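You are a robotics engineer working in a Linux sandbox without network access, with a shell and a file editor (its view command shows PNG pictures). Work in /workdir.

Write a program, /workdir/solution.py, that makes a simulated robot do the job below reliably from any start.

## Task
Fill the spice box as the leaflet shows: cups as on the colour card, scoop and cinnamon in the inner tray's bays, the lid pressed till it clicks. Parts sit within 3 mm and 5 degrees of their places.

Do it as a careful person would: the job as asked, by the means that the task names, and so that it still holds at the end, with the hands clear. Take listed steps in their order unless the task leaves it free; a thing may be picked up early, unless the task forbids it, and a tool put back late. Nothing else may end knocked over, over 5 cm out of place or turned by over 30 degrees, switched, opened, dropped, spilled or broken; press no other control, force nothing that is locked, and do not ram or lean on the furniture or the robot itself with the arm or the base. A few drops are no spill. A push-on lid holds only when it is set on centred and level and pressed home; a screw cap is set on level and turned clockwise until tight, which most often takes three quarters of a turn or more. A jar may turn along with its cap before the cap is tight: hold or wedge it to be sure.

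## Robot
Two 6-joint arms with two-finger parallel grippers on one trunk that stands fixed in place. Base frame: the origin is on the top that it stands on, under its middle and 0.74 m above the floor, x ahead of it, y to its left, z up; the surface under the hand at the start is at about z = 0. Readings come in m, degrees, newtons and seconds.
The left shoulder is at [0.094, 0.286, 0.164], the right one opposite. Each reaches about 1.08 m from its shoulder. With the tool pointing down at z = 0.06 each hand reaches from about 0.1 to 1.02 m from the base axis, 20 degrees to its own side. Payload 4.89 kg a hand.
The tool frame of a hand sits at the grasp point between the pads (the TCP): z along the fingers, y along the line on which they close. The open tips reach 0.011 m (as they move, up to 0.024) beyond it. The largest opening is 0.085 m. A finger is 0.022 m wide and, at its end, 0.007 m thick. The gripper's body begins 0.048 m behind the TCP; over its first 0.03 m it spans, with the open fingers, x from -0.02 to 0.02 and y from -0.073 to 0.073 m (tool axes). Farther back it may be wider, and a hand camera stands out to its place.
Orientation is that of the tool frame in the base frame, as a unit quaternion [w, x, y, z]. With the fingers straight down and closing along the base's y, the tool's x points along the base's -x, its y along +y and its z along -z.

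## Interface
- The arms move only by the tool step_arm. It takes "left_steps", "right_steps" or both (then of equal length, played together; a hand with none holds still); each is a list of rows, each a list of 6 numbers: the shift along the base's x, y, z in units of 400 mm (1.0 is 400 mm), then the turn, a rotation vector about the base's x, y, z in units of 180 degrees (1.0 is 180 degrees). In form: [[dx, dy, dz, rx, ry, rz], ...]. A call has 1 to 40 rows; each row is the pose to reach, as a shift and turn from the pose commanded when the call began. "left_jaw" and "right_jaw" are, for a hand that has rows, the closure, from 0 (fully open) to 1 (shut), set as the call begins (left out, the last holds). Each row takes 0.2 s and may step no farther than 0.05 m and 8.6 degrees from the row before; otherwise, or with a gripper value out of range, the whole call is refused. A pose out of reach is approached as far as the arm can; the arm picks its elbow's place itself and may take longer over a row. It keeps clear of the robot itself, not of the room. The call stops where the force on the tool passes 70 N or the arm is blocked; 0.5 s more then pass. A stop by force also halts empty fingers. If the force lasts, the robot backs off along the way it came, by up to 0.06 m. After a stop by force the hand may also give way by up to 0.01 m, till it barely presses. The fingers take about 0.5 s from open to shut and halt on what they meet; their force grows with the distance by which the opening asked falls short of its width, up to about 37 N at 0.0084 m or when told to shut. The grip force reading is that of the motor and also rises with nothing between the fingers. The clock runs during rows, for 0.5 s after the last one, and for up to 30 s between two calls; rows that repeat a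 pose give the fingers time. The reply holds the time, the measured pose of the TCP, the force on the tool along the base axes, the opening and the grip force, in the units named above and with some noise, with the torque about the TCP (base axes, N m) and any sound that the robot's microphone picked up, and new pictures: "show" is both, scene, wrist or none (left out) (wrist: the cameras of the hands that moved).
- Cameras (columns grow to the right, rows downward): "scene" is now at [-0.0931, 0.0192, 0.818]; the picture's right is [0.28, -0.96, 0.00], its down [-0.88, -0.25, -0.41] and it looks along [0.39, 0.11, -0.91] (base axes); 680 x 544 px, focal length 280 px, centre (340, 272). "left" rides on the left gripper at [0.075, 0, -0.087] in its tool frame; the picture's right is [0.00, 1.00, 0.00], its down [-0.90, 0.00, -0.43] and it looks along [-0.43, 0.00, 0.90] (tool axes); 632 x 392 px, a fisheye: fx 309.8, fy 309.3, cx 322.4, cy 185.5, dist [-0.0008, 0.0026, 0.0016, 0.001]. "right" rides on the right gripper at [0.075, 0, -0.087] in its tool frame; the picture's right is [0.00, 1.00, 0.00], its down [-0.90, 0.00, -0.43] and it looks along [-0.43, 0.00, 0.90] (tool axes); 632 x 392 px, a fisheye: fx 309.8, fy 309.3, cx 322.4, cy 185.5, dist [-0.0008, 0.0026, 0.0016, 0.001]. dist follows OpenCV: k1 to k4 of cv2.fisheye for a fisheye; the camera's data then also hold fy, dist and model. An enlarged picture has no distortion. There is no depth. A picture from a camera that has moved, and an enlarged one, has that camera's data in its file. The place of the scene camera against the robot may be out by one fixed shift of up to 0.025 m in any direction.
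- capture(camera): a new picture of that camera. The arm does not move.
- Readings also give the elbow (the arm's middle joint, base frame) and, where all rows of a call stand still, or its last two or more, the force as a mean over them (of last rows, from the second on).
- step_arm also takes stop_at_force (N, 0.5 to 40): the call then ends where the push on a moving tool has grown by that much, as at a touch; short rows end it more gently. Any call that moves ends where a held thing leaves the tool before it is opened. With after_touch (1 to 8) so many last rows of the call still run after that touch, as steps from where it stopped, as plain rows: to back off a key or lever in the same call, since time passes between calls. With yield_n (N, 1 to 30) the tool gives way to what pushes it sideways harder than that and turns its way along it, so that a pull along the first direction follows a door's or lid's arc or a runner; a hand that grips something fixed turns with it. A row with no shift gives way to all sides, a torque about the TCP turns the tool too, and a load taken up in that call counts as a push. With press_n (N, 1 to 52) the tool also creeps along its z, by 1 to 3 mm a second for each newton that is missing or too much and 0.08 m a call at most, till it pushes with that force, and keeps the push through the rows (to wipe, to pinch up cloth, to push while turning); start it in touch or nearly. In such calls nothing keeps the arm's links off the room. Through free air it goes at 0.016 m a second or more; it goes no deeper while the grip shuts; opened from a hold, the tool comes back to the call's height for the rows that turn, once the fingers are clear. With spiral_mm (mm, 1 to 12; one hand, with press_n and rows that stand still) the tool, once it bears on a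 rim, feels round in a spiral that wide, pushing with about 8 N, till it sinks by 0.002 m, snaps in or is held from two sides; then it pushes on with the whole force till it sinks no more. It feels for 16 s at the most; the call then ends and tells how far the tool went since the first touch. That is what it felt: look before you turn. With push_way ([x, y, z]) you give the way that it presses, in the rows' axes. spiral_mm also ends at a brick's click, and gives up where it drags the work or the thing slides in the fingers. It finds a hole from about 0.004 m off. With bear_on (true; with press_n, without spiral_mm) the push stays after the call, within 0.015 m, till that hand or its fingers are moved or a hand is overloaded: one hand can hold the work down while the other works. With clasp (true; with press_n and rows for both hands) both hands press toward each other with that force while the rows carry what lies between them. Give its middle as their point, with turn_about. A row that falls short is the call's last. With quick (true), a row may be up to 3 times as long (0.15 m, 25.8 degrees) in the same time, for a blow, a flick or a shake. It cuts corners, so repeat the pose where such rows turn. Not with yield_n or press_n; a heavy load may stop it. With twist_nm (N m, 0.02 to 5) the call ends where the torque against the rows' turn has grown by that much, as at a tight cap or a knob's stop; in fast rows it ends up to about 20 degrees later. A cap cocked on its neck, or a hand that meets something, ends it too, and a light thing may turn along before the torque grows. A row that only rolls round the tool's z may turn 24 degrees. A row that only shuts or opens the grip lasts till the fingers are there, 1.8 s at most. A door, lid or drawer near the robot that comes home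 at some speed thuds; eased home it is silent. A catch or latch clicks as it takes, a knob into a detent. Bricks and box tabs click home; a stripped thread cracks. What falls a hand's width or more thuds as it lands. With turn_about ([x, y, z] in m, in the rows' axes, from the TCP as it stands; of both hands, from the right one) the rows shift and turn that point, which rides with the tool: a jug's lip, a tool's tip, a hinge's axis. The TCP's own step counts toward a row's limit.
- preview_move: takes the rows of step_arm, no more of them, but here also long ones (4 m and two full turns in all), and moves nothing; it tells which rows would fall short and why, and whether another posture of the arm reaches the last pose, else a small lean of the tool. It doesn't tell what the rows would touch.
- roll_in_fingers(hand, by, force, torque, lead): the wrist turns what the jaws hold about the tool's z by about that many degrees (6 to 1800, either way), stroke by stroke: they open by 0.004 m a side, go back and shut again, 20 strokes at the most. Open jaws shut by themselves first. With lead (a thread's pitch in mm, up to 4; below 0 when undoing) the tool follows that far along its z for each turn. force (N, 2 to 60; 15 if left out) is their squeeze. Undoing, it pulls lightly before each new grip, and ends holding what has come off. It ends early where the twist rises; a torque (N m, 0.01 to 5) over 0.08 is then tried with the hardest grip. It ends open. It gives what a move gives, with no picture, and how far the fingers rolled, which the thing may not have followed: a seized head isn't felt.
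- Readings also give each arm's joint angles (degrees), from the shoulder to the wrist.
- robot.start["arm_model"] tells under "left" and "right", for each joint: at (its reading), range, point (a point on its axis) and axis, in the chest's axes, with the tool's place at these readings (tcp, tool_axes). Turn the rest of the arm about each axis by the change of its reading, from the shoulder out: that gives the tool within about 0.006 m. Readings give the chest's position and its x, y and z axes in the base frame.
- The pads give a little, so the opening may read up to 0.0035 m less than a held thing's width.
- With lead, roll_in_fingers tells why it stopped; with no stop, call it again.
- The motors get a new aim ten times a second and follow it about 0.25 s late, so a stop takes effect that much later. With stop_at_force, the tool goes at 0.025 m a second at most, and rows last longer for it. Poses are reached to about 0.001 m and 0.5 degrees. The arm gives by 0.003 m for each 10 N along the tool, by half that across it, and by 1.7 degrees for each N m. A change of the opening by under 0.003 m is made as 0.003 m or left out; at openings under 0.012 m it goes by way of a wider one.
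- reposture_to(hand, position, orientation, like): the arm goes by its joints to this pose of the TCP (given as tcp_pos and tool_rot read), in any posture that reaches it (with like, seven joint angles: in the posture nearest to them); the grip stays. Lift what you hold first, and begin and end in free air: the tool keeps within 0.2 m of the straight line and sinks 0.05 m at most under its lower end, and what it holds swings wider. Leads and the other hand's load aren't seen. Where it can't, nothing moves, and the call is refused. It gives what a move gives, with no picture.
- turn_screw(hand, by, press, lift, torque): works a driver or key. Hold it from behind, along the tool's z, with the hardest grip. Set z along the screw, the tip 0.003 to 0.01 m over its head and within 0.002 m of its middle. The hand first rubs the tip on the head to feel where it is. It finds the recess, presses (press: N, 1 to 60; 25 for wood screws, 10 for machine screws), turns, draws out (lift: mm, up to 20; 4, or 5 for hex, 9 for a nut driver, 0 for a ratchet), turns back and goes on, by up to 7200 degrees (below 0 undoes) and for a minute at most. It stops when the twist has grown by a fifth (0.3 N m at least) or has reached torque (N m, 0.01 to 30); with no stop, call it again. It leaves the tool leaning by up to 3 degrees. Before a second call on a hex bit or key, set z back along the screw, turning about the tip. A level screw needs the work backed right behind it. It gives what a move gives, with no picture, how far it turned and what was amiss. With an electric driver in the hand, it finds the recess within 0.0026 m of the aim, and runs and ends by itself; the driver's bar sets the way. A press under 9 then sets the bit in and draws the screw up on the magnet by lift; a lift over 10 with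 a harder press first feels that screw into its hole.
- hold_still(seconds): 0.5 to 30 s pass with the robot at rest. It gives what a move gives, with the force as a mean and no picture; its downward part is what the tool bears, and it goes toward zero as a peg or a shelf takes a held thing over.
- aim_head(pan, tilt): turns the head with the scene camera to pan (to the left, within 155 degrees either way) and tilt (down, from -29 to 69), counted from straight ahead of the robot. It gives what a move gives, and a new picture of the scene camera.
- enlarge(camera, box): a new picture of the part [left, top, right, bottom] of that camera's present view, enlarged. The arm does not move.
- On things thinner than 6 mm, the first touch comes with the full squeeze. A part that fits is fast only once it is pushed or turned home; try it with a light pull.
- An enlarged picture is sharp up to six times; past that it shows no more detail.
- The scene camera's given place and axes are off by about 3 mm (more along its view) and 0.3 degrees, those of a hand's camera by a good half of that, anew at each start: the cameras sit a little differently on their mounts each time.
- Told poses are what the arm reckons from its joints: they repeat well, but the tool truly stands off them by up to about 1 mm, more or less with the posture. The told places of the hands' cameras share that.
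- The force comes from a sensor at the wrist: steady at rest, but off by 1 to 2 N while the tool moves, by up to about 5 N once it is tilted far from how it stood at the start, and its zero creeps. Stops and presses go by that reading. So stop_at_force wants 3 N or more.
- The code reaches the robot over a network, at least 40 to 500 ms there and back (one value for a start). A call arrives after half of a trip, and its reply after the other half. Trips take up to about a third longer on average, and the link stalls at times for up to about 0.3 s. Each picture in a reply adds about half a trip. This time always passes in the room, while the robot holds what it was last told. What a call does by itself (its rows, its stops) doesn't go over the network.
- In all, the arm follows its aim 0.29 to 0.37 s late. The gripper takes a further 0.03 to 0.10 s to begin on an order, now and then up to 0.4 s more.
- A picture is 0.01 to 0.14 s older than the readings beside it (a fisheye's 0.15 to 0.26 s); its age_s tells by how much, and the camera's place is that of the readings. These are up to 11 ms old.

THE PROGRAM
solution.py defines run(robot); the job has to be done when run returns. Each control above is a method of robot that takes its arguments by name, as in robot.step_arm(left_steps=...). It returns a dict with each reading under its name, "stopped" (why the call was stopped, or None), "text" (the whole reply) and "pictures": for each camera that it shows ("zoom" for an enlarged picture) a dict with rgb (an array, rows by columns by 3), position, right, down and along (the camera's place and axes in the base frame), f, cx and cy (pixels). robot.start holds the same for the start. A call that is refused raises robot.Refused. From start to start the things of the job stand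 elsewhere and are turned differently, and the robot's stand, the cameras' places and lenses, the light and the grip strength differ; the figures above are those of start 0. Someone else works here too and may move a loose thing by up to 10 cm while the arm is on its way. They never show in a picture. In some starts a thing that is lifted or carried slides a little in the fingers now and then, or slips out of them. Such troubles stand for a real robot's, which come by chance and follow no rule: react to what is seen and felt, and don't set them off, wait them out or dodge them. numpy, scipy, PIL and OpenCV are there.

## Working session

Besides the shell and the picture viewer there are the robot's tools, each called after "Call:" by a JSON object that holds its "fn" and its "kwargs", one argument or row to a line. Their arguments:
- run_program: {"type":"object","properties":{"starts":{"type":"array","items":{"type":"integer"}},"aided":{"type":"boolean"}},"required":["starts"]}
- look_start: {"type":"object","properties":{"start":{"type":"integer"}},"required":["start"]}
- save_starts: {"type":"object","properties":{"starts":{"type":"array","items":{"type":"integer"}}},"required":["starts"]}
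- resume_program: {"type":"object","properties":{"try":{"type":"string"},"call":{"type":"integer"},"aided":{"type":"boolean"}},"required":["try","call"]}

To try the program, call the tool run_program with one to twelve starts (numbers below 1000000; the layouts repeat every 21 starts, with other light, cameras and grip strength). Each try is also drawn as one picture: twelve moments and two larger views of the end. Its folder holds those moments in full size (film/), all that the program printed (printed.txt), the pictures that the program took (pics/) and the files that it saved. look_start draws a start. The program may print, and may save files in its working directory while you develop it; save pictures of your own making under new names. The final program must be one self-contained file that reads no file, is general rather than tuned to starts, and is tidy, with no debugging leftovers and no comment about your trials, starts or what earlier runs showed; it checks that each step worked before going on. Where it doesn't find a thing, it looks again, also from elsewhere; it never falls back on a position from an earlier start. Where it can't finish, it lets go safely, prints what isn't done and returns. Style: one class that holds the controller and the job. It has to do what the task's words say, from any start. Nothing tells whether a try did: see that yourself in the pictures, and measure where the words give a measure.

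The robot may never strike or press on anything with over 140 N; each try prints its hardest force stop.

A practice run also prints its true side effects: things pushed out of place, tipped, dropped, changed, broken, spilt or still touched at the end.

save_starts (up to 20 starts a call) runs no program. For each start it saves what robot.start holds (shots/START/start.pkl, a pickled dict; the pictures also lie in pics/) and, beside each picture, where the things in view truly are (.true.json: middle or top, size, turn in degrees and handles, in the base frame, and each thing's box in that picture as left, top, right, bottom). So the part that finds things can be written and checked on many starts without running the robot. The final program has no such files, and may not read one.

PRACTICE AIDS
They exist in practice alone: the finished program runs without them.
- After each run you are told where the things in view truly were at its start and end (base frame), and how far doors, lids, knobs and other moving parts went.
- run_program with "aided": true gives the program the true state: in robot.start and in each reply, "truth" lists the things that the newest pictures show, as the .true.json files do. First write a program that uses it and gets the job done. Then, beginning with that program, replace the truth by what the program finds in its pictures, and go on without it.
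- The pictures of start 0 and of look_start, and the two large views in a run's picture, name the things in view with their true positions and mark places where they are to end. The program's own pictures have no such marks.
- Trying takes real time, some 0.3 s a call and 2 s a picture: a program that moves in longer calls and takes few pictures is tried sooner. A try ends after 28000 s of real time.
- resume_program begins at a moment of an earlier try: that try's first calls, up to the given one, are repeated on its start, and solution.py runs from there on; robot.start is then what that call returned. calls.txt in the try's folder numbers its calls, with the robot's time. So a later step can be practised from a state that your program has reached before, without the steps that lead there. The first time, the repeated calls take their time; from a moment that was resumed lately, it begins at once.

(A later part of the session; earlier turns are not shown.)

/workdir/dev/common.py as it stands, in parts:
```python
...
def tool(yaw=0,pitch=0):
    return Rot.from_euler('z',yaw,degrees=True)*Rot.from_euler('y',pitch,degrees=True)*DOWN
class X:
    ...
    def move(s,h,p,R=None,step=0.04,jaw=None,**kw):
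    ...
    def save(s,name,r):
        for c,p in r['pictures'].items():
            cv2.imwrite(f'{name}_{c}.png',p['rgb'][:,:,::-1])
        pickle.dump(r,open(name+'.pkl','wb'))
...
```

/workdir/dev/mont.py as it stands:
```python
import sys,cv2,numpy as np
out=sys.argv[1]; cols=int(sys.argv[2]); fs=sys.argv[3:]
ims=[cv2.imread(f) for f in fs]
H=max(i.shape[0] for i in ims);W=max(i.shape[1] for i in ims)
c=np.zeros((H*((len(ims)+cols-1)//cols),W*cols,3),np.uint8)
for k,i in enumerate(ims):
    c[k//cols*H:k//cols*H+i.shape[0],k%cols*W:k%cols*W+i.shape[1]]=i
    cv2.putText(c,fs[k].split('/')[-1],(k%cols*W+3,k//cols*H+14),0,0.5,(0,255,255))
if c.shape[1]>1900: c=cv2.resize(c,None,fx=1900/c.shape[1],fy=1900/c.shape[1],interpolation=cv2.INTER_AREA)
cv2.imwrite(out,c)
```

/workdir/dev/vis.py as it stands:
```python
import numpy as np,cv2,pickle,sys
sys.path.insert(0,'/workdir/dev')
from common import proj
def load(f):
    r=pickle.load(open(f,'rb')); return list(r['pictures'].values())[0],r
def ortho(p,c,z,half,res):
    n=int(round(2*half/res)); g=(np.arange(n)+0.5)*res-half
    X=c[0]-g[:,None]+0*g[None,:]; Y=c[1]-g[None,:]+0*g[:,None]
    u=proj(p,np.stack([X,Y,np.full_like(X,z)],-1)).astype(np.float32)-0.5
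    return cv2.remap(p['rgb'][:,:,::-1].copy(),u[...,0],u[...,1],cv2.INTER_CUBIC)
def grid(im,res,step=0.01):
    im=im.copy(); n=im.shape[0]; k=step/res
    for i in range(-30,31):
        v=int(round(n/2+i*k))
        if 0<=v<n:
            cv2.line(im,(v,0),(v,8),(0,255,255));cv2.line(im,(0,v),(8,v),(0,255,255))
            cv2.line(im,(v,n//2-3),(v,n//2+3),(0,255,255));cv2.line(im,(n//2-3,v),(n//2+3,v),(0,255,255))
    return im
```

View /tmp/m0.png

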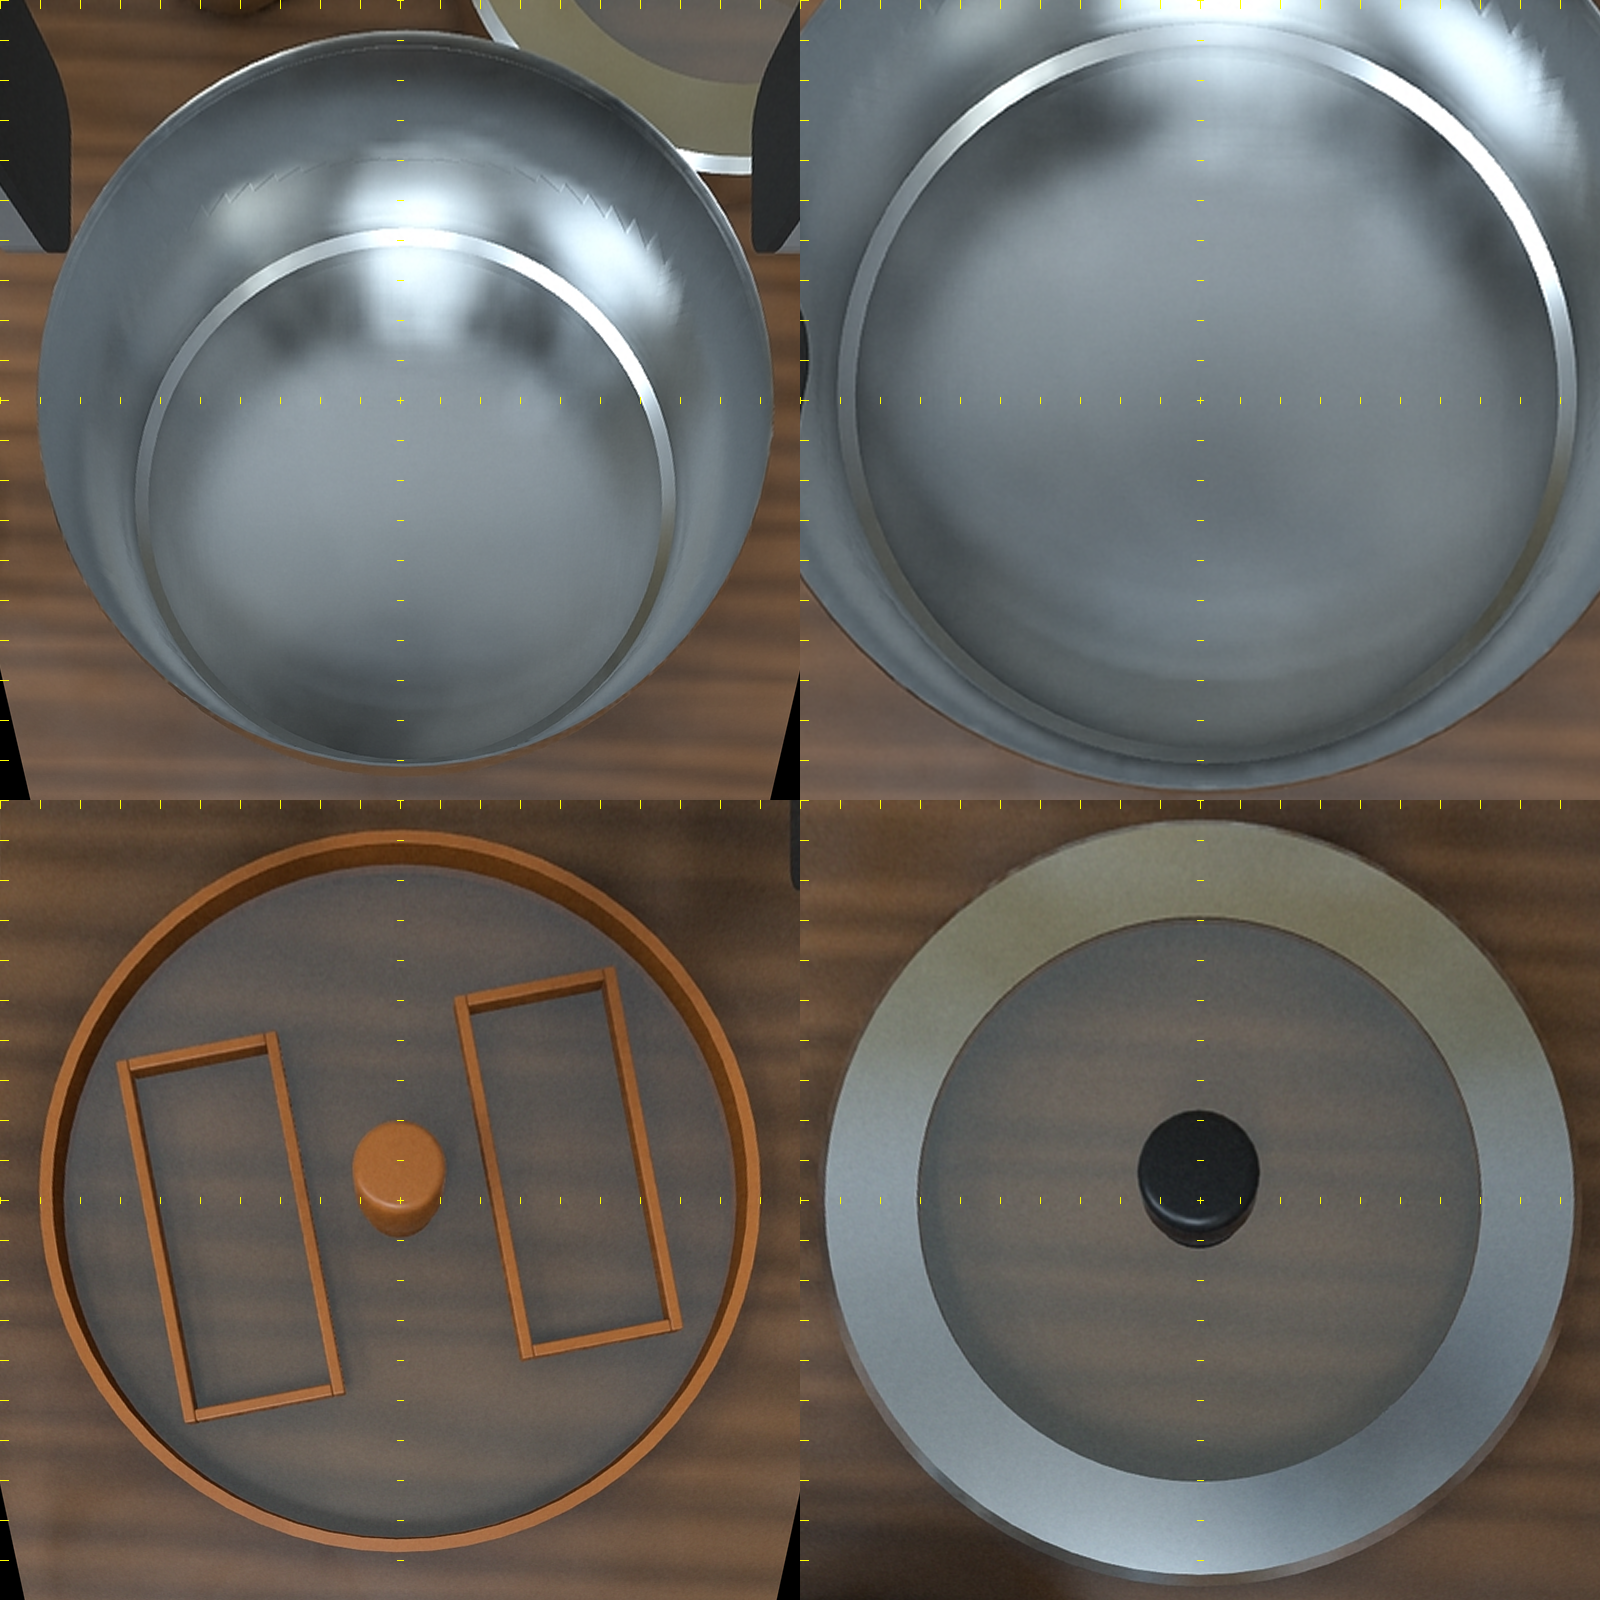

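```bash
cd /workdir; cat >> dev/common.py <<'E'
def brief(r,h,names=()):
    s=f"t={r['time']} p={r[h+'_tcp_pos']} F={r[h+'_force']} T={r[h+'_wrist_torque']} w={r[h+'_gripper_width']} gf={r[h+'_gripper_force']} stop={r['stopped']}"
    for t in r.get('truth',[]):
        if t['name'] in names: s+=f"\n      {t['name']} {t['centre']} yaw {t['yaw']} tilt {t['tilt']} z {t['foot_top_z']}"
    for l in r['text'].split('\n'):
        if 'sound' in l or 'heard' in l: s+='\n   '+l
    return s
E
cat dev/common.py > solution.py; cat >> solution.py <<'E'
def run(robot):
    x=X(robot); h='left'
    T={t['name']:t for t in robot.start['truth']}
    x.move('right',[0.45,-0.35,0.4])
    x.move(h,[0.37,0.45,0.2],tool(0))
    for j in (0,0.3,0.45,0.6,0.75,1.0):
        x.move(h,[0.37,0.5,0.035],tool(0),jaw=j,hold=3)
        r=x.move(h,[0.37,0.5,0.0],step=0.002,stop_at_force=4)
        print('jaw',j,brief(r,h))
    print(r['text'])
    x.move(h,[0.37,0.5,0.12])
    c=np.array(T['salt cup']['centre']); N=['salt cup']
    r=x.move(h,[c[0],c[1],0.12],jaw=0.72,hold=3)
    r=x.move(h,[c[0],c[1],0.07],hold=2,show='wrist'); x.save('a',r)
    r=x.move(h,[c[0],c[1],0.02],step=0.002,stop_at_force=4); print('fill',brief(r,h,N))
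    z=r[h+'_tcp_pos'][2]+0.002
    r=x.move(h,[c[0],c[1],z],hold=2)
    for j in (0.62,0.58,0.54,0.5,0.45):
        r=x.move(h,x.p[h],jaw=j,hold=3,show='wrist'); print('open',j,brief(r,h,N))
    x.save('b',r)
    r=x.move(h,[c[0],c[1],0.15],hold=3,show='both'); print('lift',brief(r,h,N)); x.save('c',r)
    b=np.array(T['spice box']['centre']); N.append('spice box')
    r=x.move(h,[b[0],b[1],0.15],hold=3,show='both'); print('over',brief(r,h,N)); x.save('d',r)
    r=x.move(h,[b[0],b[1],z+0.008],hold=1)
    r=x.move(h,[b[0],b[1],z-0.005],step=0.001,stop_at_force=4,show='both'); print('down',brief(r,h,N)); x.save('e',r)
    r=x.move(h,x.p[h],jaw=0.72,hold=3,show='wrist'); print('rel',brief(r,h,N)); print(r['text'])
    r=x.move(h,[b[0],b[1],0.15],hold=3,show='both'); print('up',brief(r,h,N)); x.save('f',r)
E
```

```text
(no output)
```

Call:
{"fn": "run_program", "kwargs": {
  "starts": [0],
  "aided": true
}}

```text
start 0: the program ran to its end; ended at 64 s after 30 calls; force stops 0; side effects: none; picture: runs/006_start0/film.png
truly, at the start (base frame, m): spice box middle [0.273, 0.119, 0.037], turned -95.0 degrees; salt cup middle [0.455, 0.379, 0.019], turned 13.0 degrees; turmeric cup middle [0.439, 0.511, 0.019], turned 155.0 degrees; chilli cup middle [0.466, 0.179, 0.019], turned -10.0 degrees; cardamom cup middle [0.294, 0.419, 0.019], turned -36.0 degrees; mustard seed cup middle [0.466, 0.278, 0.019], turned 59.0 degrees; coriander cup middle [0.251, 0.31, 0.019], turned -68.0 degrees; cumin cup middle [0.111, 0.28, 0.019], turned 176.0 degrees; inner tray middle [0.175, -0.142, 0.014], turned 11.0 degrees; spice scoop middle [0.479, -0.249, 0.007], turned 157.0 degrees; cinnamon bundle middle [0.424, -0.153, 0.009], turned -165.0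 degrees; spice box lid middle [0.473, 0.01, 0.02], turned -90.0 degrees; colour card middle [0.682, -0.035, 0.124], turned -90.0 degrees; spice box leaflet middle [0.662, 0.347, 0.133], turned -89.0 degrees
truly, at the end (base frame, m): spice box middle [0.273, 0.119, 0.037], turned -95.0 degrees; salt cup middle [0.272, 0.118, 0.023], turned 12.0 degrees; turmeric cup middle [0.439, 0.511, 0.019], turned 155.0 degrees; chilli cup middle [0.466, 0.179, 0.019], turned -10.0 degrees; cardamom cup middle [0.294, 0.419, 0.019], turned -36.0 degrees; mustard seed cup middle [0.466, 0.278, 0.019], turned 59.0 degrees; coriander cup middle [0.251, 0.31, 0.019], turned -68.0 degrees; cumin cup middle [0.111, 0.28, 0.019], turned 176.0 degrees; inner tray middle [0.175, -0.142, 0.014], turned 11.0 degrees; spice scoop middle [0.479, -0.249, 0.007], turned 157.0 degrees; cinnamon bundle middle [0.424, -0.153, 0.009], turned -165.0 degrees; spice box lid middle [0.473, 0.01, 0.02], turned -90.0 degrees; colour card middle [0.682, -0.035, 0.124], turned -90.0 degrees; spice box leaflet middle [0.662, 0.347, 0.133], turned -89.0 degrees
 -0.1, -0.7] T=[0.01, -0.05, 0.0] w=0.0479 gf=0.0 stop=None
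      salt cup [0.455, 0.379, 0.021] yaw 12.0 tilt 0 z [0.002, 0.04]
lift t=51.8 p=[0.4545, 0.3793, 0.15] F=[-0.1, 0.0, -1.1] T=[0.01, -0.03, -0.01] w=0.0479 gf=0.2 stop=None
      salt cup [0.455, 0.379, 0.114] yaw 12.0 tilt 0 z [0.095, 0.133]
over t=55.0 p=[0.2728, 0.1199, 0.1496] F=[-0.2, 0.3, -1.0] T=[-0.03, -0.03, 0.0] w=0.0479 gf=0.1 stop=None
      spice box [0.273, 0.119, 0.037] yaw -95.0 tilt 0 z [0.0, 0.074]
      salt cup [0.273, 0.12, 0.114] yaw 12.0 tilt 0 z [0.095, 0.133]
STOP stopped in row 10 (left hand): the force on the tool changed by as much as was asked; the commanded pose now lies on the row's line, as far along as the tool got
down t=59.6 p=[0.2736, 0.119, 0.0577] F=[0.1, -0.3, -0.3] T=[0.04, 0.0, 0.0] w=0.0483 gf=0.1 stop=stopped in row 10 (left hand): the force on the tool changed by as much as was asked; the commanded pose now lies on the row's line, as far along as the tool got
      spice box [0.273, 0.119, 0.037] yaw -95.0 tilt 0 z [0.0, 0.074]
      salt cup [0.273, 0.119, 0.023] yaw 12.0 tilt 0 z [0.004, 0.042]
rel t=61.6 p=[0.2733, 0.1188, 0.0598] F=[0.4, 0.2, 6.1] T=[0.13, -0.06, -0.02] w=0.0239 gf=0.5 stop=None
      spice box [0.273, 0.119, 0.037] yaw -95.0 tilt 0 z [0.0, 0.074]
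      salt cup [0.274, 0.115, 0.025] yaw 12.0 tilt 4 z [0.003, 0.046]
time: 61.6
left_tcp_pos: [0.2733, 0.1188, 0.0598]
left_tool_rot: [0.002, 0.0, 1.0, 0.002]
left_force: [0.4, 0.2, 6.1]
left_mean force: [0.27, 0.18, 6.26]
left_wrist_torque: [0.13, -0.06, -0.02]
left_gripper_width: 0.0239
left_gripper_force: 0.5
left_joint angles: [33.6, -3.1, 0.0, 140.1, 137.1, 90.3, 33.6]
left_elbow: [0.0371, 0.427, 0.5881]
right_tcp_pos: [0.4497, -0.35, 0.3999]
right_tool_rot: [0.001, 0.0, 1.0, 0.0]
right_force: [-0.3, 0.3, 0.0]
right_mean force: [-0.34, 0.35, -0.05]
right_wrist_torque: [-0.03, -0.05, -0.01]
right_gripper_width: 0.0851
right_gripper_force: 0.2
right_joint angles: [-9.6, -15.5, 0.0, 95.5, 80.1, 90.0, -9.6]
right_elbow: [-0.0511, -0.3941, 0.574]
left joints allow a turn about the tool's z of: [200.0, -140.0]
chest position: [-0.0, -0.0001, 0.1641]
chest axes: [[1.0, 0.0, 0.0001], [0.0, 1.0, 0.0], [-0.0001, 0.0, 1.0]]
head pan, tilt: [16.1, 66.0]
up t=63.7 p=[0.2723, 0.1197, 0.1503] F=[-0.1, 0.0, -0.1] T=[0.0, -0.03, -0.03] w=0.0239 gf=0.0 stop=None
      spice box [0.273, 0.119, 0.037] yaw -95.0 tilt 0 z [0.0, 0.074]
      salt cup [0.272, 0.118, 0.023] yaw 12.0 tilt 0 z [0.004, 0.042]
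```

```bash
cd /workdir/runs/006_start0; grep -v -E "^(left_|right_|chest|head|STOP)" printed.txt | cut -c1-150 | head -32; python3 /workdir/dev/mont.py /tmp/m0.png 3 a_left.png b_left.png c_left.png d_left.png e_left.png f_left.png
```

```text
jaw 0 t=10.7 p=[0.3703, 0.4998, 0.011] F=[-0.1, 0.5, 0.4] T=[-0.09, -0.06, 0.01] w=0.0851 gf=0.2 stop=stopped in row 14 (left hand): the force on the 
jaw 0.3 t=15.0 p=[0.3696, 0.5002, 0.0193] F=[-0.2, -0.4, 0.5] T=[0.06, -0.08, 0.02] w=0.0593 gf=0.0 stop=stopped in row 10 (left hand): the force on t
jaw 0.45 t=19.0 p=[0.3702, 0.5003, 0.0215] F=[0.1, -0.3, 0.8] T=[0.04, -0.01, 0.01] w=0.0471 gf=0.0 stop=stopped in row 9 (left hand): the force on th
jaw 0.6 t=23.1 p=[0.37, 0.4999, 0.0232] F=[-0.2, -0.2, 0.4] T=[0.02, -0.05, 0.01] w=0.0346 gf=0.0 stop=stopped in row 8 (left hand): the force on the 
jaw 0.75 t=26.9 p=[0.3702, 0.4998, 0.0243] F=[0.1, -0.2, 1.0] T=[0.04, -0.03, 0.0] w=0.0213 gf=0.1 stop=stopped in row 8 (left hand): the force on the
jaw 1.0 t=30.7 p=[0.3699, 0.4999, 0.024] F=[-0.2, -0.4, 1.1] T=[0.06, -0.07, 0.0] w=0.0 gf=26.7 stop=stopped in row 8 (left hand): the force on the to
time: 30.7
left joints allow a turn about the tool's z of: [130.0, -210.0]
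stopped in row 8 (left hand): the force on the tool changed by as much as was asked; the commanded pose now lies on the row's line, as far along as th
fill t=38.8 p=[0.4547, 0.3786, 0.0545] F=[-0.1, -0.2, 1.0] T=[0.01, -0.01, 0.0] w=0.0236 gf=0.1 stop=stopped in row 10 (left hand): the force on the t
      salt cup [0.455, 0.379, 0.019] yaw 13.0 tilt 0 z [0.0, 0.038]
open 0.62 t=42.0 p=[0.4545, 0.3795, 0.0564] F=[-0.4, 0.5, -0.1] T=[-0.05, -0.04, -0.01] w=0.0315 gf=0.1 stop=None
      salt cup [0.454, 0.379, 0.019] yaw 12.0 tilt 1 z [0.0, 0.039]
open 0.58 t=44.0 p=[0.4545, 0.3795, 0.0562] F=[0.1, 0.1, -0.8] T=[0.0, -0.01, -0.01] w=0.0357 gf=0.0 stop=None
      salt cup [0.454, 0.379, 0.019] yaw 12.0 tilt 1 z [0.0, 0.039]
open 0.54 t=45.7 p=[0.4545, 0.3795, 0.057] F=[-0.2, 0.0, -0.7] T=[0.01, -0.04, 0.0] w=0.0399 gf=0.0 stop=None
      salt cup [0.454, 0.379, 0.021] yaw 12.0 tilt 0 z [0.002, 0.04]
open 0.5 t=47.4 p=[0.4545, 0.3795, 0.0567] F=[-0.2, -0.2, -0.8] T=[0.04, -0.04, 0.0] w=0.0437 gf=0.0 stop=None
      salt cup [0.454, 0.379, 0.021] yaw 12.0 tilt 0 z [0.002, 0.04]
open 0.45 t=49.7 p=[0.4545, 0.3794, 0.0568] F=[-0.3, -0.1, -0.7] T=[0.01, -0.05, 0.0] w=0.0479 gf=0.0 stop=None
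      salt cup [0.455, 0.379, 0.021] yaw 12.0 tilt 0 z [0.002, 0.04]
lift t=51.8 p=[0.4545, 0.3793, 0.15] F=[-0.1, 0.0, -1.1] T=[0.01, -0.03, -0.01] w=0.0479 gf=0.2 stop=None
      salt cup [0.455, 0.379, 0.114] yaw 12.0 tilt 0 z [0.095, 0.133]
over t=55.0 p=[0.2728, 0.1199, 0.1496] F=[-0.2, 0.3, -1.0] T=[-0.03, -0.03, 0.0] w=0.0479 gf=0.1 stop=None
      spice box [0.273, 0.119, 0.037] yaw -95.0 tilt 0 z [0.0, 0.074]
      salt cup [0.273, 0.12, 0.114] yaw 12.0 tilt 0 z [0.095, 0.133]
down t=59.6 p=[0.2736, 0.119, 0.0577] F=[0.1, -0.3, -0.3] T=[0.04, 0.0, 0.0] w=0.0483 gf=0.1 stop=stopped in row 10 (left hand): the force on the tool
      spice box [0.273, 0.119, 0.037] yaw -95.0 tilt 0 z [0.0, 0.074]
      salt cup [0.273, 0.119, 0.023] yaw 12.0 tilt 0 z [0.004, 0.042]
rel t=61.6 p=[0.2733, 0.1188, 0.0598] F=[0.4, 0.2, 6.1] T=[0.13, -0.06, -0.02] w=0.0239 gf=0.5 stop=None
      spice box [0.273, 0.119, 0.037] yaw -95.0 tilt 0 z [0.0, 0.074]
      salt cup [0.274, 0.115, 0.025] yaw 12.0 tilt 4 z [0.003, 0.046]
```

View /tmp/m0.png

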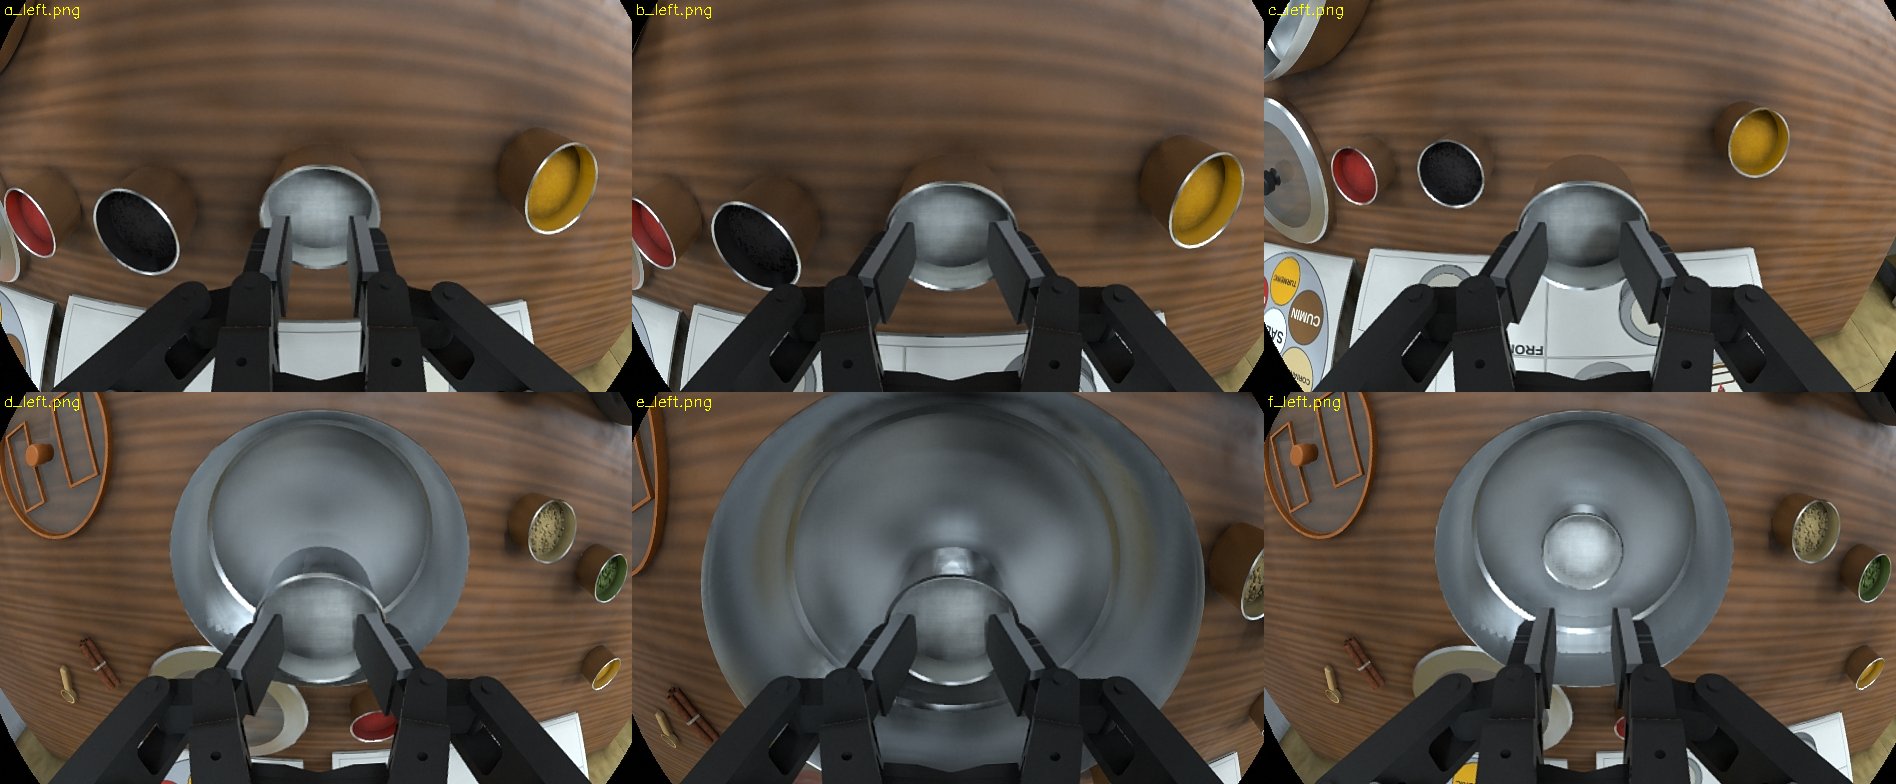

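```bash
cd /workdir; cat dev/common.py > solution.py; cat >> solution.py <<'E'
def run(robot):
    x=X(robot); h='left'
    T={t['name']:t for t in robot.start['truth']}
    x.move('right',[0.45,-0.35,0.4])
    x.move(h,[0.4,0.35,0.25],tool(0))
    cups=[n for n in T if 'cup' in n and np.hypot(T[n]['centre'][0]-.06,T[n]['centre'][1]-.42)>0.26]
    def rel(r,n):
        t=[t for t in r['truth'] if t['name']==n]
        if not t: return None
        t=t[0]; return (np.round(1000*(np.array(t['centre'])-r[h+'_tcp_pos']),1).tolist(),t['tilt'],t['foot_top_z'][0],r[h+'_force'][2],r[h+'_gripper_width'])
    for k,n in enumerate(cups):
        c=np.array(T[n]['centre'])
        r=x.move(h,[c[0],c[1],0.12],jaw=0.8,hold=2,show='wrist')
        c=np.array([t for t in r['truth'] if t['name']==n][0]['centre'])
        r=x.move(h,[c[0]+0.002,c[1]+0.002,0.07],hold=1)
        r=x.move(h,[c[0]+0.002,c[1]+0.002,0.02],step=0.002,stop_at_force=3); zf=r[h+'_tcp_pos'][2]
        j=(0.56,0.5,0.42)[k%3]
        r=x.move(h,[c[0]+0.002,c[1]+0.002,0.0555],hold=1)
        r=x.move(h,x.p[h],jaw=j,hold=3,show='wrist'); print(n,'fill',zf,'jaw',j,rel(r,n))
        r=x.move(h,x.p[h]+[0,0,0.012],hold=3,show='wrist'); print('   lift',rel(r,n))
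        rows=[[0,0,0.11,0,0,0],[0,0,0.11,0,0,0],[0,0,0,0,0,0],[0,0,0,0,0,0]]*2+[[0,0,0.3,0,0,0],[0,0,0.3,0,0,0],[0,0,0.1,0,0,0],[0,0,0.1,0,0,0],[-.1,0,0.1,0,0,0],[0,0,0.1,0,0,0],[0,0.1,0.1,0,0,0],[0,0,0.1,0,0,0],[0,0,0,0,0,0],[0,0,0,0,0,0],[0,0,0,0,0,0]]
        r=robot.step_arm(left_steps=rows,quick=True,show='wrist'); print('   shake',rel(r,n),r['stopped'])
        r=x.move(h,x.p[h]-[0,0,0.0115],hold=1)
        r=x.move(h,x.p[h],jaw=0.8,hold=3,show='wrist'); print('   rel',rel(r,n))
        x.move(h,x.p[h]+[0,0,0.06])
E
```

```text
(no output)
```

Call:
{"fn": "run_program", "kwargs": {
  "starts": [0,1,12],
  "aided": true
}}

```text
start 0: the program ran to its end; ended at 90 s after 42 calls; force stops 0; side effects: none; picture: runs/007_start0/film.png
truly, at the start (base frame, m): spice box middle [0.273, 0.119, 0.037], turned -95.0 degrees; salt cup middle [0.455, 0.379, 0.019], turned 13.0 degrees; turmeric cup middle [0.439, 0.511, 0.019], turned 155.0 degrees; chilli cup middle [0.466, 0.179, 0.019], turned -10.0 degrees; cardamom cup middle [0.294, 0.419, 0.019], turned -36.0 degrees; mustard seed cup middle [0.466, 0.278, 0.019], turned 59.0 degrees; coriander cup middle [0.251, 0.31, 0.019], turned -68.0 degrees; cumin cup middle [0.111, 0.28, 0.019], turned 176.0 degrees; inner tray middle [0.175, -0.142, 0.014], turned 11.0 degrees; spice scoop middle [0.479, -0.249, 0.007], turned 157.0 degrees; cinnamon bundle middle [0.424, -0.153, 0.009], turned -165.0 degrees; spice box lid middle [0.473, 0.01, 0.02], turned -90.0 degrees; colour card middle [0.682, -0.035, 0.124], turned -90.0 degrees; spice box leaflet middle [0.662, 0.347, 0.133], turned -89.0 degrees
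truly, at the end (base frame, m): spice box middle [0.273, 0.119, 0.037], turned -95.0 degrees; salt cup middle [0.456, 0.38, 0.019], turned 15.0 degrees; turmeric cup middle [0.441, 0.513, 0.019], turned 155.0 degrees; chilli cup middle [0.466, 0.198, 0.019], turned -6.0 degrees; cardamom cup middle [0.294, 0.419, 0.019], turned -36.0 degrees; mustard seed cup middle [0.468, 0.28, 0.019], turned 59.0 degrees; coriander cup middle [0.251, 0.31, 0.019], turned -68.0 degrees; cumin cup middle [0.111, 0.28, 0.019], turned 176.0 degrees; inner tray middle [0.175, -0.142, 0.014], turned 11.0 degrees; spice scoop middle [0.479, -0.249, 0.007], turned 157.0 degrees; cinnamon bundle middle [0.424, -0.153, 0.009], turned -165.0 degrees; spice box lid middle [0.473, 0.01, 0.02], turned -90.0 degrees; spice box leaflet middle [0.662, 0.347, 0.133], turned -89.0 degrees; colour card middle [0.682, -0.035, 0.124], turned -90.0 degrees
STOP stopped in row 13 (left hand): the force on the tool changed by as much as was asked; the commanded pose now lies on the row's line, as far along as the tool got
salt cup fill 0.0481 jaw 0.56 ([-0.4, -0.6, -36.6], 1, 0.0, -0.4, 0.0388)
   lift ([-0.4, -0.7, -36.2], 1, 0.012, -1.1, 0.0388)
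   shake ([0.3, 0.0, -36.4], 1, 0.011, 0.0, 0.0384) None
   rel ([0.0, -0.9, -37.0], 0, 0.0, 0.5, 0.0171)
STOP stopped in row 13 (left hand): the force on the tool changed by as much as was asked; the commanded pose now lies on the row's line, as far along as the tool got
turmeric cup fill 0.0483 jaw 0.5 ([0.0, 0.3, -35.6], 1, 0.0, 0.0, 0.0433)
   lift ([0.2, -0.7, -36.3], 1, 0.012, -0.4, 0.0433)
   shake ([0.2, -0.1, -36.4], 1, 0.012, -0.2, 0.0433) None
   rel ([0.3, 0.0, -36.7], 0, 0.0, -0.1, 0.0167)
STOP stopped in row 14 (left hand): the force on the tool changed by as much as was asked; the commanded pose now lies on the row's line, as far along as the tool got
chilli cup fill 0.0483 jaw 0.42 ([-0.2, 0.0, -35.1], 0, 0.001, -0.7, 0.0502)
   lift ([-2.2, 8.0, -48.1], 0, 0.0, -0.3, 0.0498)
   shake ([-2.8, 8.1, -48.6], 0, 0.0, 0.0, 0.0498) None
   rel ([-2.2, 17.4, -41.6], 2, -0.001, 15.8, 0.0171)
STOP stopped in row 13 (left hand): the force on the tool changed by as much as was asked; the commanded pose now lies on the row's line, as far along as the tool got
mustard seed cup fill 0.0483 jaw 0.56 ([0.0, -0.7, -36.9], 1, 0.0, -0.2, 0.0388)
   lift ([-0.8, -1.0, -36.0], 1, 0.011, -1.2, 0.0388)
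   shake ([-0.4, -0.8, -36.7], 1, 0.012, -1.0, 0.0388) None
   rel ([0.4, -0.6, -37.1], 0, 0.0, 0.2, 0.0167)

start 1: the program ran to its end; ended at 106 s after 52 calls; force stops 0; side effects: none; picture: runs/007_start1/film.png
truly, at the start (base frame, m): spice box middle [0.146, 0.198, 0.037], turned -31.0 degrees; salt cup middle [0.359, 0.276, 0.019], turned 93.0 degrees; turmeric cup middle [0.345, 0.111, 0.019], turned 1.0 degrees; chilli cup middle [0.463, 0.123, 0.019], turned -93.0 degrees; cardamom cup middle [0.188, 0.574, 0.019], turned -144.0 degrees; mustard seed cup middle [0.244, 0.386, 0.019], turned -146.0 degrees; coriander cup middle [0.417, 0.411, 0.019], turned 98.0 degrees; cumin cup middle [0.402, 0.545, 0.019], turned 5.0 degrees; inner tray middle [0.216, -0.086, 0.014], turned 53.0 degrees; spice scoop middle [0.447, -0.227, 0.007], turned -93.0 degrees; cinnamon bundle middle [0.24, -0.274, 0.009], turned -57.0 degrees; spice box lid middle [0.458, -0.038, 0.02], turned -90.0 degrees; spice box leaflet middle [0.639, 0.289, 0.133], turned -88.0 degrees; colour card middle [0.677, -0.161, 0.124], turned -90.0 degrees
truly, at the end (base frame, m): spice box middle [0.146, 0.198, 0.037], turned -31.0 degrees; salt cup middle [0.36, 0.278, 0.019], turned 95.0 degrees; turmeric cup middle [0.347, 0.114, 0.019], turned 3.0 degrees; chilli cup middle [0.461, 0.141, 0.019], turned -112.0 degrees; cardamom cup middle [0.188, 0.574, 0.019], turned -144.0 degrees; mustard seed cup middle [0.244, 0.386, 0.019], turned -146.0 degrees; coriander cup middle [0.418, 0.413, 0.019], turned 98.0 degrees; cumin cup middle [0.405, 0.547, 0.019], turned 5.0 degrees; inner tray middle [0.216, -0.086, 0.014], turned 53.0 degrees; spice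 scoop middle [0.447, -0.227, 0.007], turned -93.0 degrees; cinnamon bundle middle [0.24, -0.274, 0.009], turned -57.0 degrees; spice box lid middle [0.458, -0.038, 0.02], turned -90.0 degrees; spice box leaflet middle [0.639, 0.289, 0.133], turned -88.0 degrees; colour card middle [0.677, -0.161, 0.124], turned -90.0 degrees
STOP stopped in row 13 (left hand): the force on the tool changed by as much as was asked; the commanded pose now lies on the row's line, as far along as the tool got
salt cup fill 0.0481 jaw 0.56 ([0.2, -0.5, -36.4], 0, 0.0, -0.6, 0.0381)
   lift ([0.2, -0.4, -35.9], 0, 0.012, -0.9, 0.0381)
   shake ([-0.3, 0.5, -36.1], 0, 0.012, -0.5, 0.0381) None
   rel ([-0.3, 0.5, -36.8], 0, 0.0, 0.0, 0.0165)
STOP stopped in row 13 (left hand): the force on the tool changed by as much as was asked; the commanded pose now lies on the row's line, as far along as the tool got
turmeric cup fill 0.0482 jaw 0.5 ([0.5, 0.7, -34.8], 0, 0.001, -0.4, 0.044)
   lift ([-0.4, 0.3, -35.5], 0, 0.013, -1.1, 0.044)
   shake ([-0.3, 0.3, -35.2], 0, 0.013, -1.0, 0.044) None
   rel ([0.2, 0.6, -36.9], 0, 0.0, 0.2, 0.0165)
STOP stopped in row 13 (left hand): the force on the tool changed by as much as was asked; the commanded pose now lies on the row's line, as far along as the tool got
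chilli cup fill 0.0483 jaw 0.42 ([0.1, 0.8, -36.0], 0, 0.0, 0.6, 0.044)
   lift ([-3.4, 9.5, -48.4], 0, 0.0, -0.3, 0.0491)
   shake ([-4.1, 9.8, -48.3], 0, 0.0, 0.9, 0.0491) None
   rel ([-3.9, 16.2, -42.3], 1, 0.0, 14.0, 0.0173)
STOP stopped in row 13 (left hand): the force on the tool changed by as much as was asked; the commanded pose now lies on the row's line, as far along as the tool got
coriander cup fill 0.0481 jaw 0.56 ([-0.4, 0.3, -36.7], 0, 0.0, 0.7, 0.0383)
   lift ([-1.0, 0.2, -36.3], 0, 0.012, -0.2, 0.0383)
   shake ([-1.1, -0.1, -37.0], 0, 0.012, -0.1, 0.0383) None
   rel ([0.3, -0.1, -37.0], 0, 0.0, 0.1, 0.0173)
STOP stopped in row 13 (left hand): the force on the tool changed by as much as was asked; the commanded pose now lies on the row's line, as far along as the tool got
cumin cup fill 0.0482 jaw 0.5 ([0.3, 0.7, -35.4], 1, 0.0, -1.0, 0.0435)
   lift ([-0.6, -0.2, -35.2], 1, 0.012, -0.2, 0.0435)
   shake ([0.2, 0.7, -35.2], 1, 0.012, -0.1, 0.0435) None
   rel ([0.8, 0.4, -36.9], 0, 0.0, 0.6, 0.0167)

start 12: the program ran to its end; ended at 115 s after 52 calls; force stops 0; side effects: none; picture: runs/007_start12/film.png
truly, at the start (base frame, m): spice box middle [0.292, 0.077, 0.037], turned -88.0 degrees; salt cup middle [0.484, 0.256, 0.019], turned 39.0 degrees; turmeric cup middle [0.377, 0.347, 0.019], turned 79.0 degrees; chilli cup middle [0.391, 0.229, 0.019], turned -100.0 degrees; cardamom cup middle [0.478, 0.486, 0.019], turned 0.0 degrees; mustard seed cup middle [0.236, 0.551, 0.019], turned 13.0 degrees; coriander cup middle [0.287, 0.412, 0.019], turned 110.0 degrees; cumin cup middle [0.077, 0.14, 0.019], turned 8.0 degrees; inner tray middle [0.161, -0.127, 0.014], turned -2.0 degrees; spice scoop middle [0.306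, -0.224, 0.007], turned -137.0 degrees; cinnamon bundle middle [0.21, -0.279, 0.009], turned -41.0 degrees; spice box lid middle [0.473, -0.04, 0.02], turned -90.0 degrees; colour card middle [0.682, -0.085, 0.124], turned -90.0 degrees; spice box leaflet middle [0.662, 0.311, 0.133], turned -88.0 degrees
truly, at the end (base frame, m): spice box middle [0.292, 0.077, 0.037], turned -88.0 degrees; salt cup middle [0.485, 0.258, 0.019], turned 40.0 degrees; turmeric cup middle [0.315, 0.286, 0.019], turned 80.0 degrees; chilli cup middle [0.392, 0.231, 0.019], turned -98.0 degrees; cardamom cup middle [0.48, 0.488, 0.019], turned 2.0 degrees; mustard seed cup middle [0.236, 0.551, 0.019], turned 13.0 degrees; coriander cup middle [0.287, 0.412, 0.019], turned 110.0 degrees; cumin cup middle [0.078, 0.143, 0.019], turned 7.0 degrees; inner tray middle [0.161, -0.127, 0.014], turned -2.0 degrees; spice scoop middle [0.306, -0.224, 0.007], turned -137.0 degrees; cinnamon bundle middle [0.21, -0.279, 0.009], turned -41.0 degrees; spice box lid middle [0.473, -0.04, 0.02], turned -90.0 degrees
STOP stopped in row 14 (left hand): the force on the tool changed by as much as was asked; the commanded pose now lies on the row's line, as far along as the tool got
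salt cup fill 0.0478 jaw 0.56 ([-0.5, 0.4, -35.4], 0, 0.0, -1.6, 0.0376)
   lift ([-0.7, 0.3, -36.1], 0, 0.012, -1.4, 0.0376)
   shake ([-0.8, -0.2, -35.9], 0, 0.012, -0.2, 0.0376) None
   rel ([-0.9, -0.3, -37.0], 0, 0.0, 0.2, 0.0168)
STOP stopped in row 25 (left hand): the force on the tool changed by as much as was asked; the commanded pose now lies on the row's line, as far along as the tool got
turmeric cup fill 0.0241 jaw 0.5 ([-63.6, -62.8, -36.5], 0, 0.0, -0.4, 0.0428)
   lift ([-63.6, -62.9, -48.5], 0, 0.0, -0.8, 0.0428)
   shake ([-64.0, -63.4, -48.6], 0, 0.0, 0.1, 0.0428) None
   rel ([-63.9, -63.3, -37.3], 0, 0.0, -0.1, 0.0168)
STOP stopped in row 14 (left hand): the force on the tool changed by as much as was asked; the commanded pose now lies on the row's line, as far along as the tool got
chilli cup fill 0.0482 jaw 0.42 ([-0.3, 0.3, -36.2], 0, 0.0, -0.2, 0.0488)
   lift ([0.1, 0.3, -36.4], 0, 0.012, -1.0, 0.0488)
   shake ([-0.1, 0.1, -36.5], 0, 0.012, 0.0, 0.0488) None
   rel ([-0.5, 0.1, -36.6], 0, 0.0, 0.1, 0.0173)
STOP stopped in row 13 (left hand): the force on the tool changed by as much as was asked; the commanded pose now lies on the row's line, as far along as the tool got
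cardamom cup fill 0.0479 jaw 0.56 ([-0.6, -0.5, -35.5], 0, 0.001, -1.0, 0.0379)
   lift ([-0.4, -0.5, -35.9], 0, 0.012, -0.8, 0.0379)
   shake ([-0.9, -0.4, -36.1], 0, 0.012, -0.2, 0.0379) None
   rel ([0.1, -0.2, -36.5], 0, 0.0, 0.5, 0.0168)
STOP stopped in row 13 (left hand): the force on the tool changed by as much as was asked; the commanded pose now lies on the row's line, as far along as the tool got
cumin cup fill 0.0482 jaw 0.5 ([0.0, 0.6, -35.3], 0, 0.001, -1.1, 0.0439)
   lift ([-0.3, 0.7, -35.4], 0, 0.013, -1.0, 0.0439)
   shake ([-0.5, 0.6, -35.6], 0, 0.013, 0.2, 0.0439) None
   rel ([-0.7, 0.7, -37.0], 0, 0.0, 0.2, 0.0168)
```

```bash
cd /workdir
cat dev/common.py > solution.py; cat >> solution.py <<'E'
def run(robot):
    x=X(robot); h='left'
    T={t['name']:t for t in robot.start['truth']}
    x.move('right',[0.45,-0.35,0.4])
    x.move(h,[0.4,0.35,0.25],tool(0))
    def prev(h,way):
        rows=[list((np.array(p)-x.p[h])/0.4)+list((R*x.R[h].inv()).as_rotvec()/np.pi) for p,R in way]
        return robot.preview_move(**{h+'_steps':rows})
    r=prev(h,[([0.35,0.35,0.1],tool(0))]); print({k:v for k,v in r.items()})
    r=prev(h,[([0.35,0.35,0.1],tool(0)),([0.2,0.4,0.1],tool(0)),([0.2,0.4,0.055],tool(0))]); print({k:v for k,v in r.items()})
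    for yaw in (0,90,180,-90):
      for z in (0.055,0.15):
        r=prev(h,[([0.36,0.42,z],tool(yaw))]+[([0.06+d,0.42,z],tool(yaw)) for d in np.arange(0.28,0.11,-0.01)]); print(yaw,z,r['text'][:900])
    for yaw in (0,90,180,-90):
        r=prev(h,[([0.3,0.1,0.1],tool(yaw))]+[([d,0.08,0.055],tool(yaw)) for d in np.arange(0.2,0.0,-0.02)]); print('pole',yaw,r['text'][:600])
    r=prev(h,[([0.3,0.1,0.2],tool(0))]+[([0.19,y,0.03],tool(0)) for y in np.arange(-0.2,-0.56,-0.04)]); print('far',r['text'][:900])
E
```

```text
(no output)
```

Call:
{"fn": "run_program", "kwargs": {
  "starts": [0],
  "aided": true
}}

```text
start 0: the program ran to its end; ended at 7 s after 17 calls; force stops 0; side effects: none; picture: runs/008_start0/film.png
truly, at the start (base frame, m): spice box middle [0.273, 0.119, 0.037], turned -95.0 degrees; salt cup middle [0.455, 0.379, 0.019], turned 13.0 degrees; turmeric cup middle [0.439, 0.511, 0.019], turned 155.0 degrees; chilli cup middle [0.466, 0.179, 0.019], turned -10.0 degrees; cardamom cup middle [0.294, 0.419, 0.019], turned -36.0 degrees; mustard seed cup middle [0.466, 0.278, 0.019], turned 59.0 degrees; coriander cup middle [0.251, 0.31, 0.019], turned -68.0 degrees; cumin cup middle [0.111, 0.28, 0.019], turned 176.0 degrees; inner tray middle [0.175, -0.142, 0.014], turned 11.0 degrees; spice scoop middle [0.479, -0.249, 0.007], turned 157.0 degrees; cinnamon bundle middle [0.424, -0.153, 0.009], turned -165.0 degrees; spice box lid middle [0.473, 0.01, 0.02], turned -90.0 degrees; colour card middle [0.682, -0.035, 0.124], turned -90.0 degrees; spice box leaflet middle [0.662, 0.347, 0.133], turned -89.0 degrees
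truly, at the end (base frame, m): spice box middle [0.273, 0.119, 0.037], turned -95.0 degrees; salt cup middle [0.455, 0.379, 0.019], turned 13.0 degrees; turmeric cup middle [0.439, 0.511, 0.019], turned 155.0 degrees; chilli cup middle [0.466, 0.179, 0.019], turned -10.0 degrees; cardamom cup middle [0.294, 0.419, 0.019], turned -36.0 degrees; mustard seed cup middle [0.466, 0.278, 0.019], turned 59.0 degrees; coriander cup middle [0.251, 0.31, 0.019], turned -68.0 degrees; cumin cup middle [0.111, 0.28, 0.019], turned 176.0 degrees; inner tray middle [0.175, -0.142, 0.014], turned 11.0 degrees; spice scoop middle [0.479, -0.249, 0.007], turned 157.0 degrees; cinnamon bundle middle [0.424, -0.153, 0.009], turned -165.0 degrees; spice box lid middle [0.473, 0.01, 0.02], turned -90.0 degrees; spice box leaflet middle [0.662, 0.347, 0.133], turned -89.0 degrees
 {'name': 'spice box leaflet', 'centre': [0.662, 0.347, 0.133], 'size': [0.42, 0.193, 0.265], 'yaw': -89.0, 'tilt': 0, 'foot_top_z': [0.0, 0.265]}], 'pictures': {}}
0 0.055 left hand would fall short: row 8, 9, 10, 11, 12, 13, 14, 15, 16, 17, 18, 19 (row 8: the arm would meet the robot's body; short by 0.004 m and 0.0 degrees; no clear posture reaches the last pose from here)
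0 0.15 left hand would fall short: row 10, 11, 12, 13, 14, 15, 16, 17, 18, 19 (row 10: the arm would meet the robot's body; short by 0.004 m and 0.0 degrees; no clear posture reaches the last pose from here)
90 0.055 left hand would fall short: row 8, 9, 10, 11, 12, 13, 14, 15, 16, 17, 18, 19 (row 8: the arm would meet the robot's body; short by 0.004 m and 0.0 degrees; no clear posture reaches the last pose from here)
90 0.15 left hand would fall short: row 10, 11, 12, 13, 14, 15, 16, 17, 18, 19 (row 10: the arm would meet the robot's body; short by 0.004 m and 0.0 degrees; no clear posture reaches the last pose from here)
180 0.055 left hand would fall short: row 8, 9, 10, 11, 12, 13, 14, 15, 16, 17, 18, 19 (row 8: the arm would meet the robot's body; short by 0.004 m and 0.0 degrees; no clear posture reaches the last pose from here)
180 0.15 left hand would fall short: row 10, 11, 12, 13, 14, 15, 16, 17, 18, 19 (row 10: the arm would meet the robot's body; short by 0.004 m and 0.0 degrees; no clear posture reaches the last pose from here)
-90 0.055 left hand would fall short: row 8, 9, 10, 11, 12, 13, 14, 15, 16, 17, 18, 19 (row 8: the arm would meet the robot's body; short by 0.004 m and 0.0 degrees; no clear posture reaches the last pose from here)
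-90 0.15 left hand would fall short: row 10, 11, 12, 13, 14, 15, 16, 17, 18, 19 (row 10: the arm would meet the robot's body; short by 0.004 m and 0.0 degrees; no clear posture reaches the last pose from here)
pole 0 left hand would fall short: row 10, 11 (row 10: the arm would meet the robot's body; short by 0.016 m and 0.0 degrees; no clear posture reaches the last pose from here)
pole 90 every row is in reach
pole 180 left hand would fall short: row 1, 2, 3, 4, 5, 6, 7, 8, 9, 10, 11 (row 1: joint 6 at its end (1 is at the shoulder); short by 0.053 m and 31.0 degrees; no clear posture reaches the last pose from here)
pole -90 every row is in reach
far left hand would fall short: row 2, 3, 4, 5, 6, 7, 8, 9, 10 (row 2: the arm would meet the other arm; short by 0.007 m and 0.0 degrees; no clear posture reaches the last pose from here)
```

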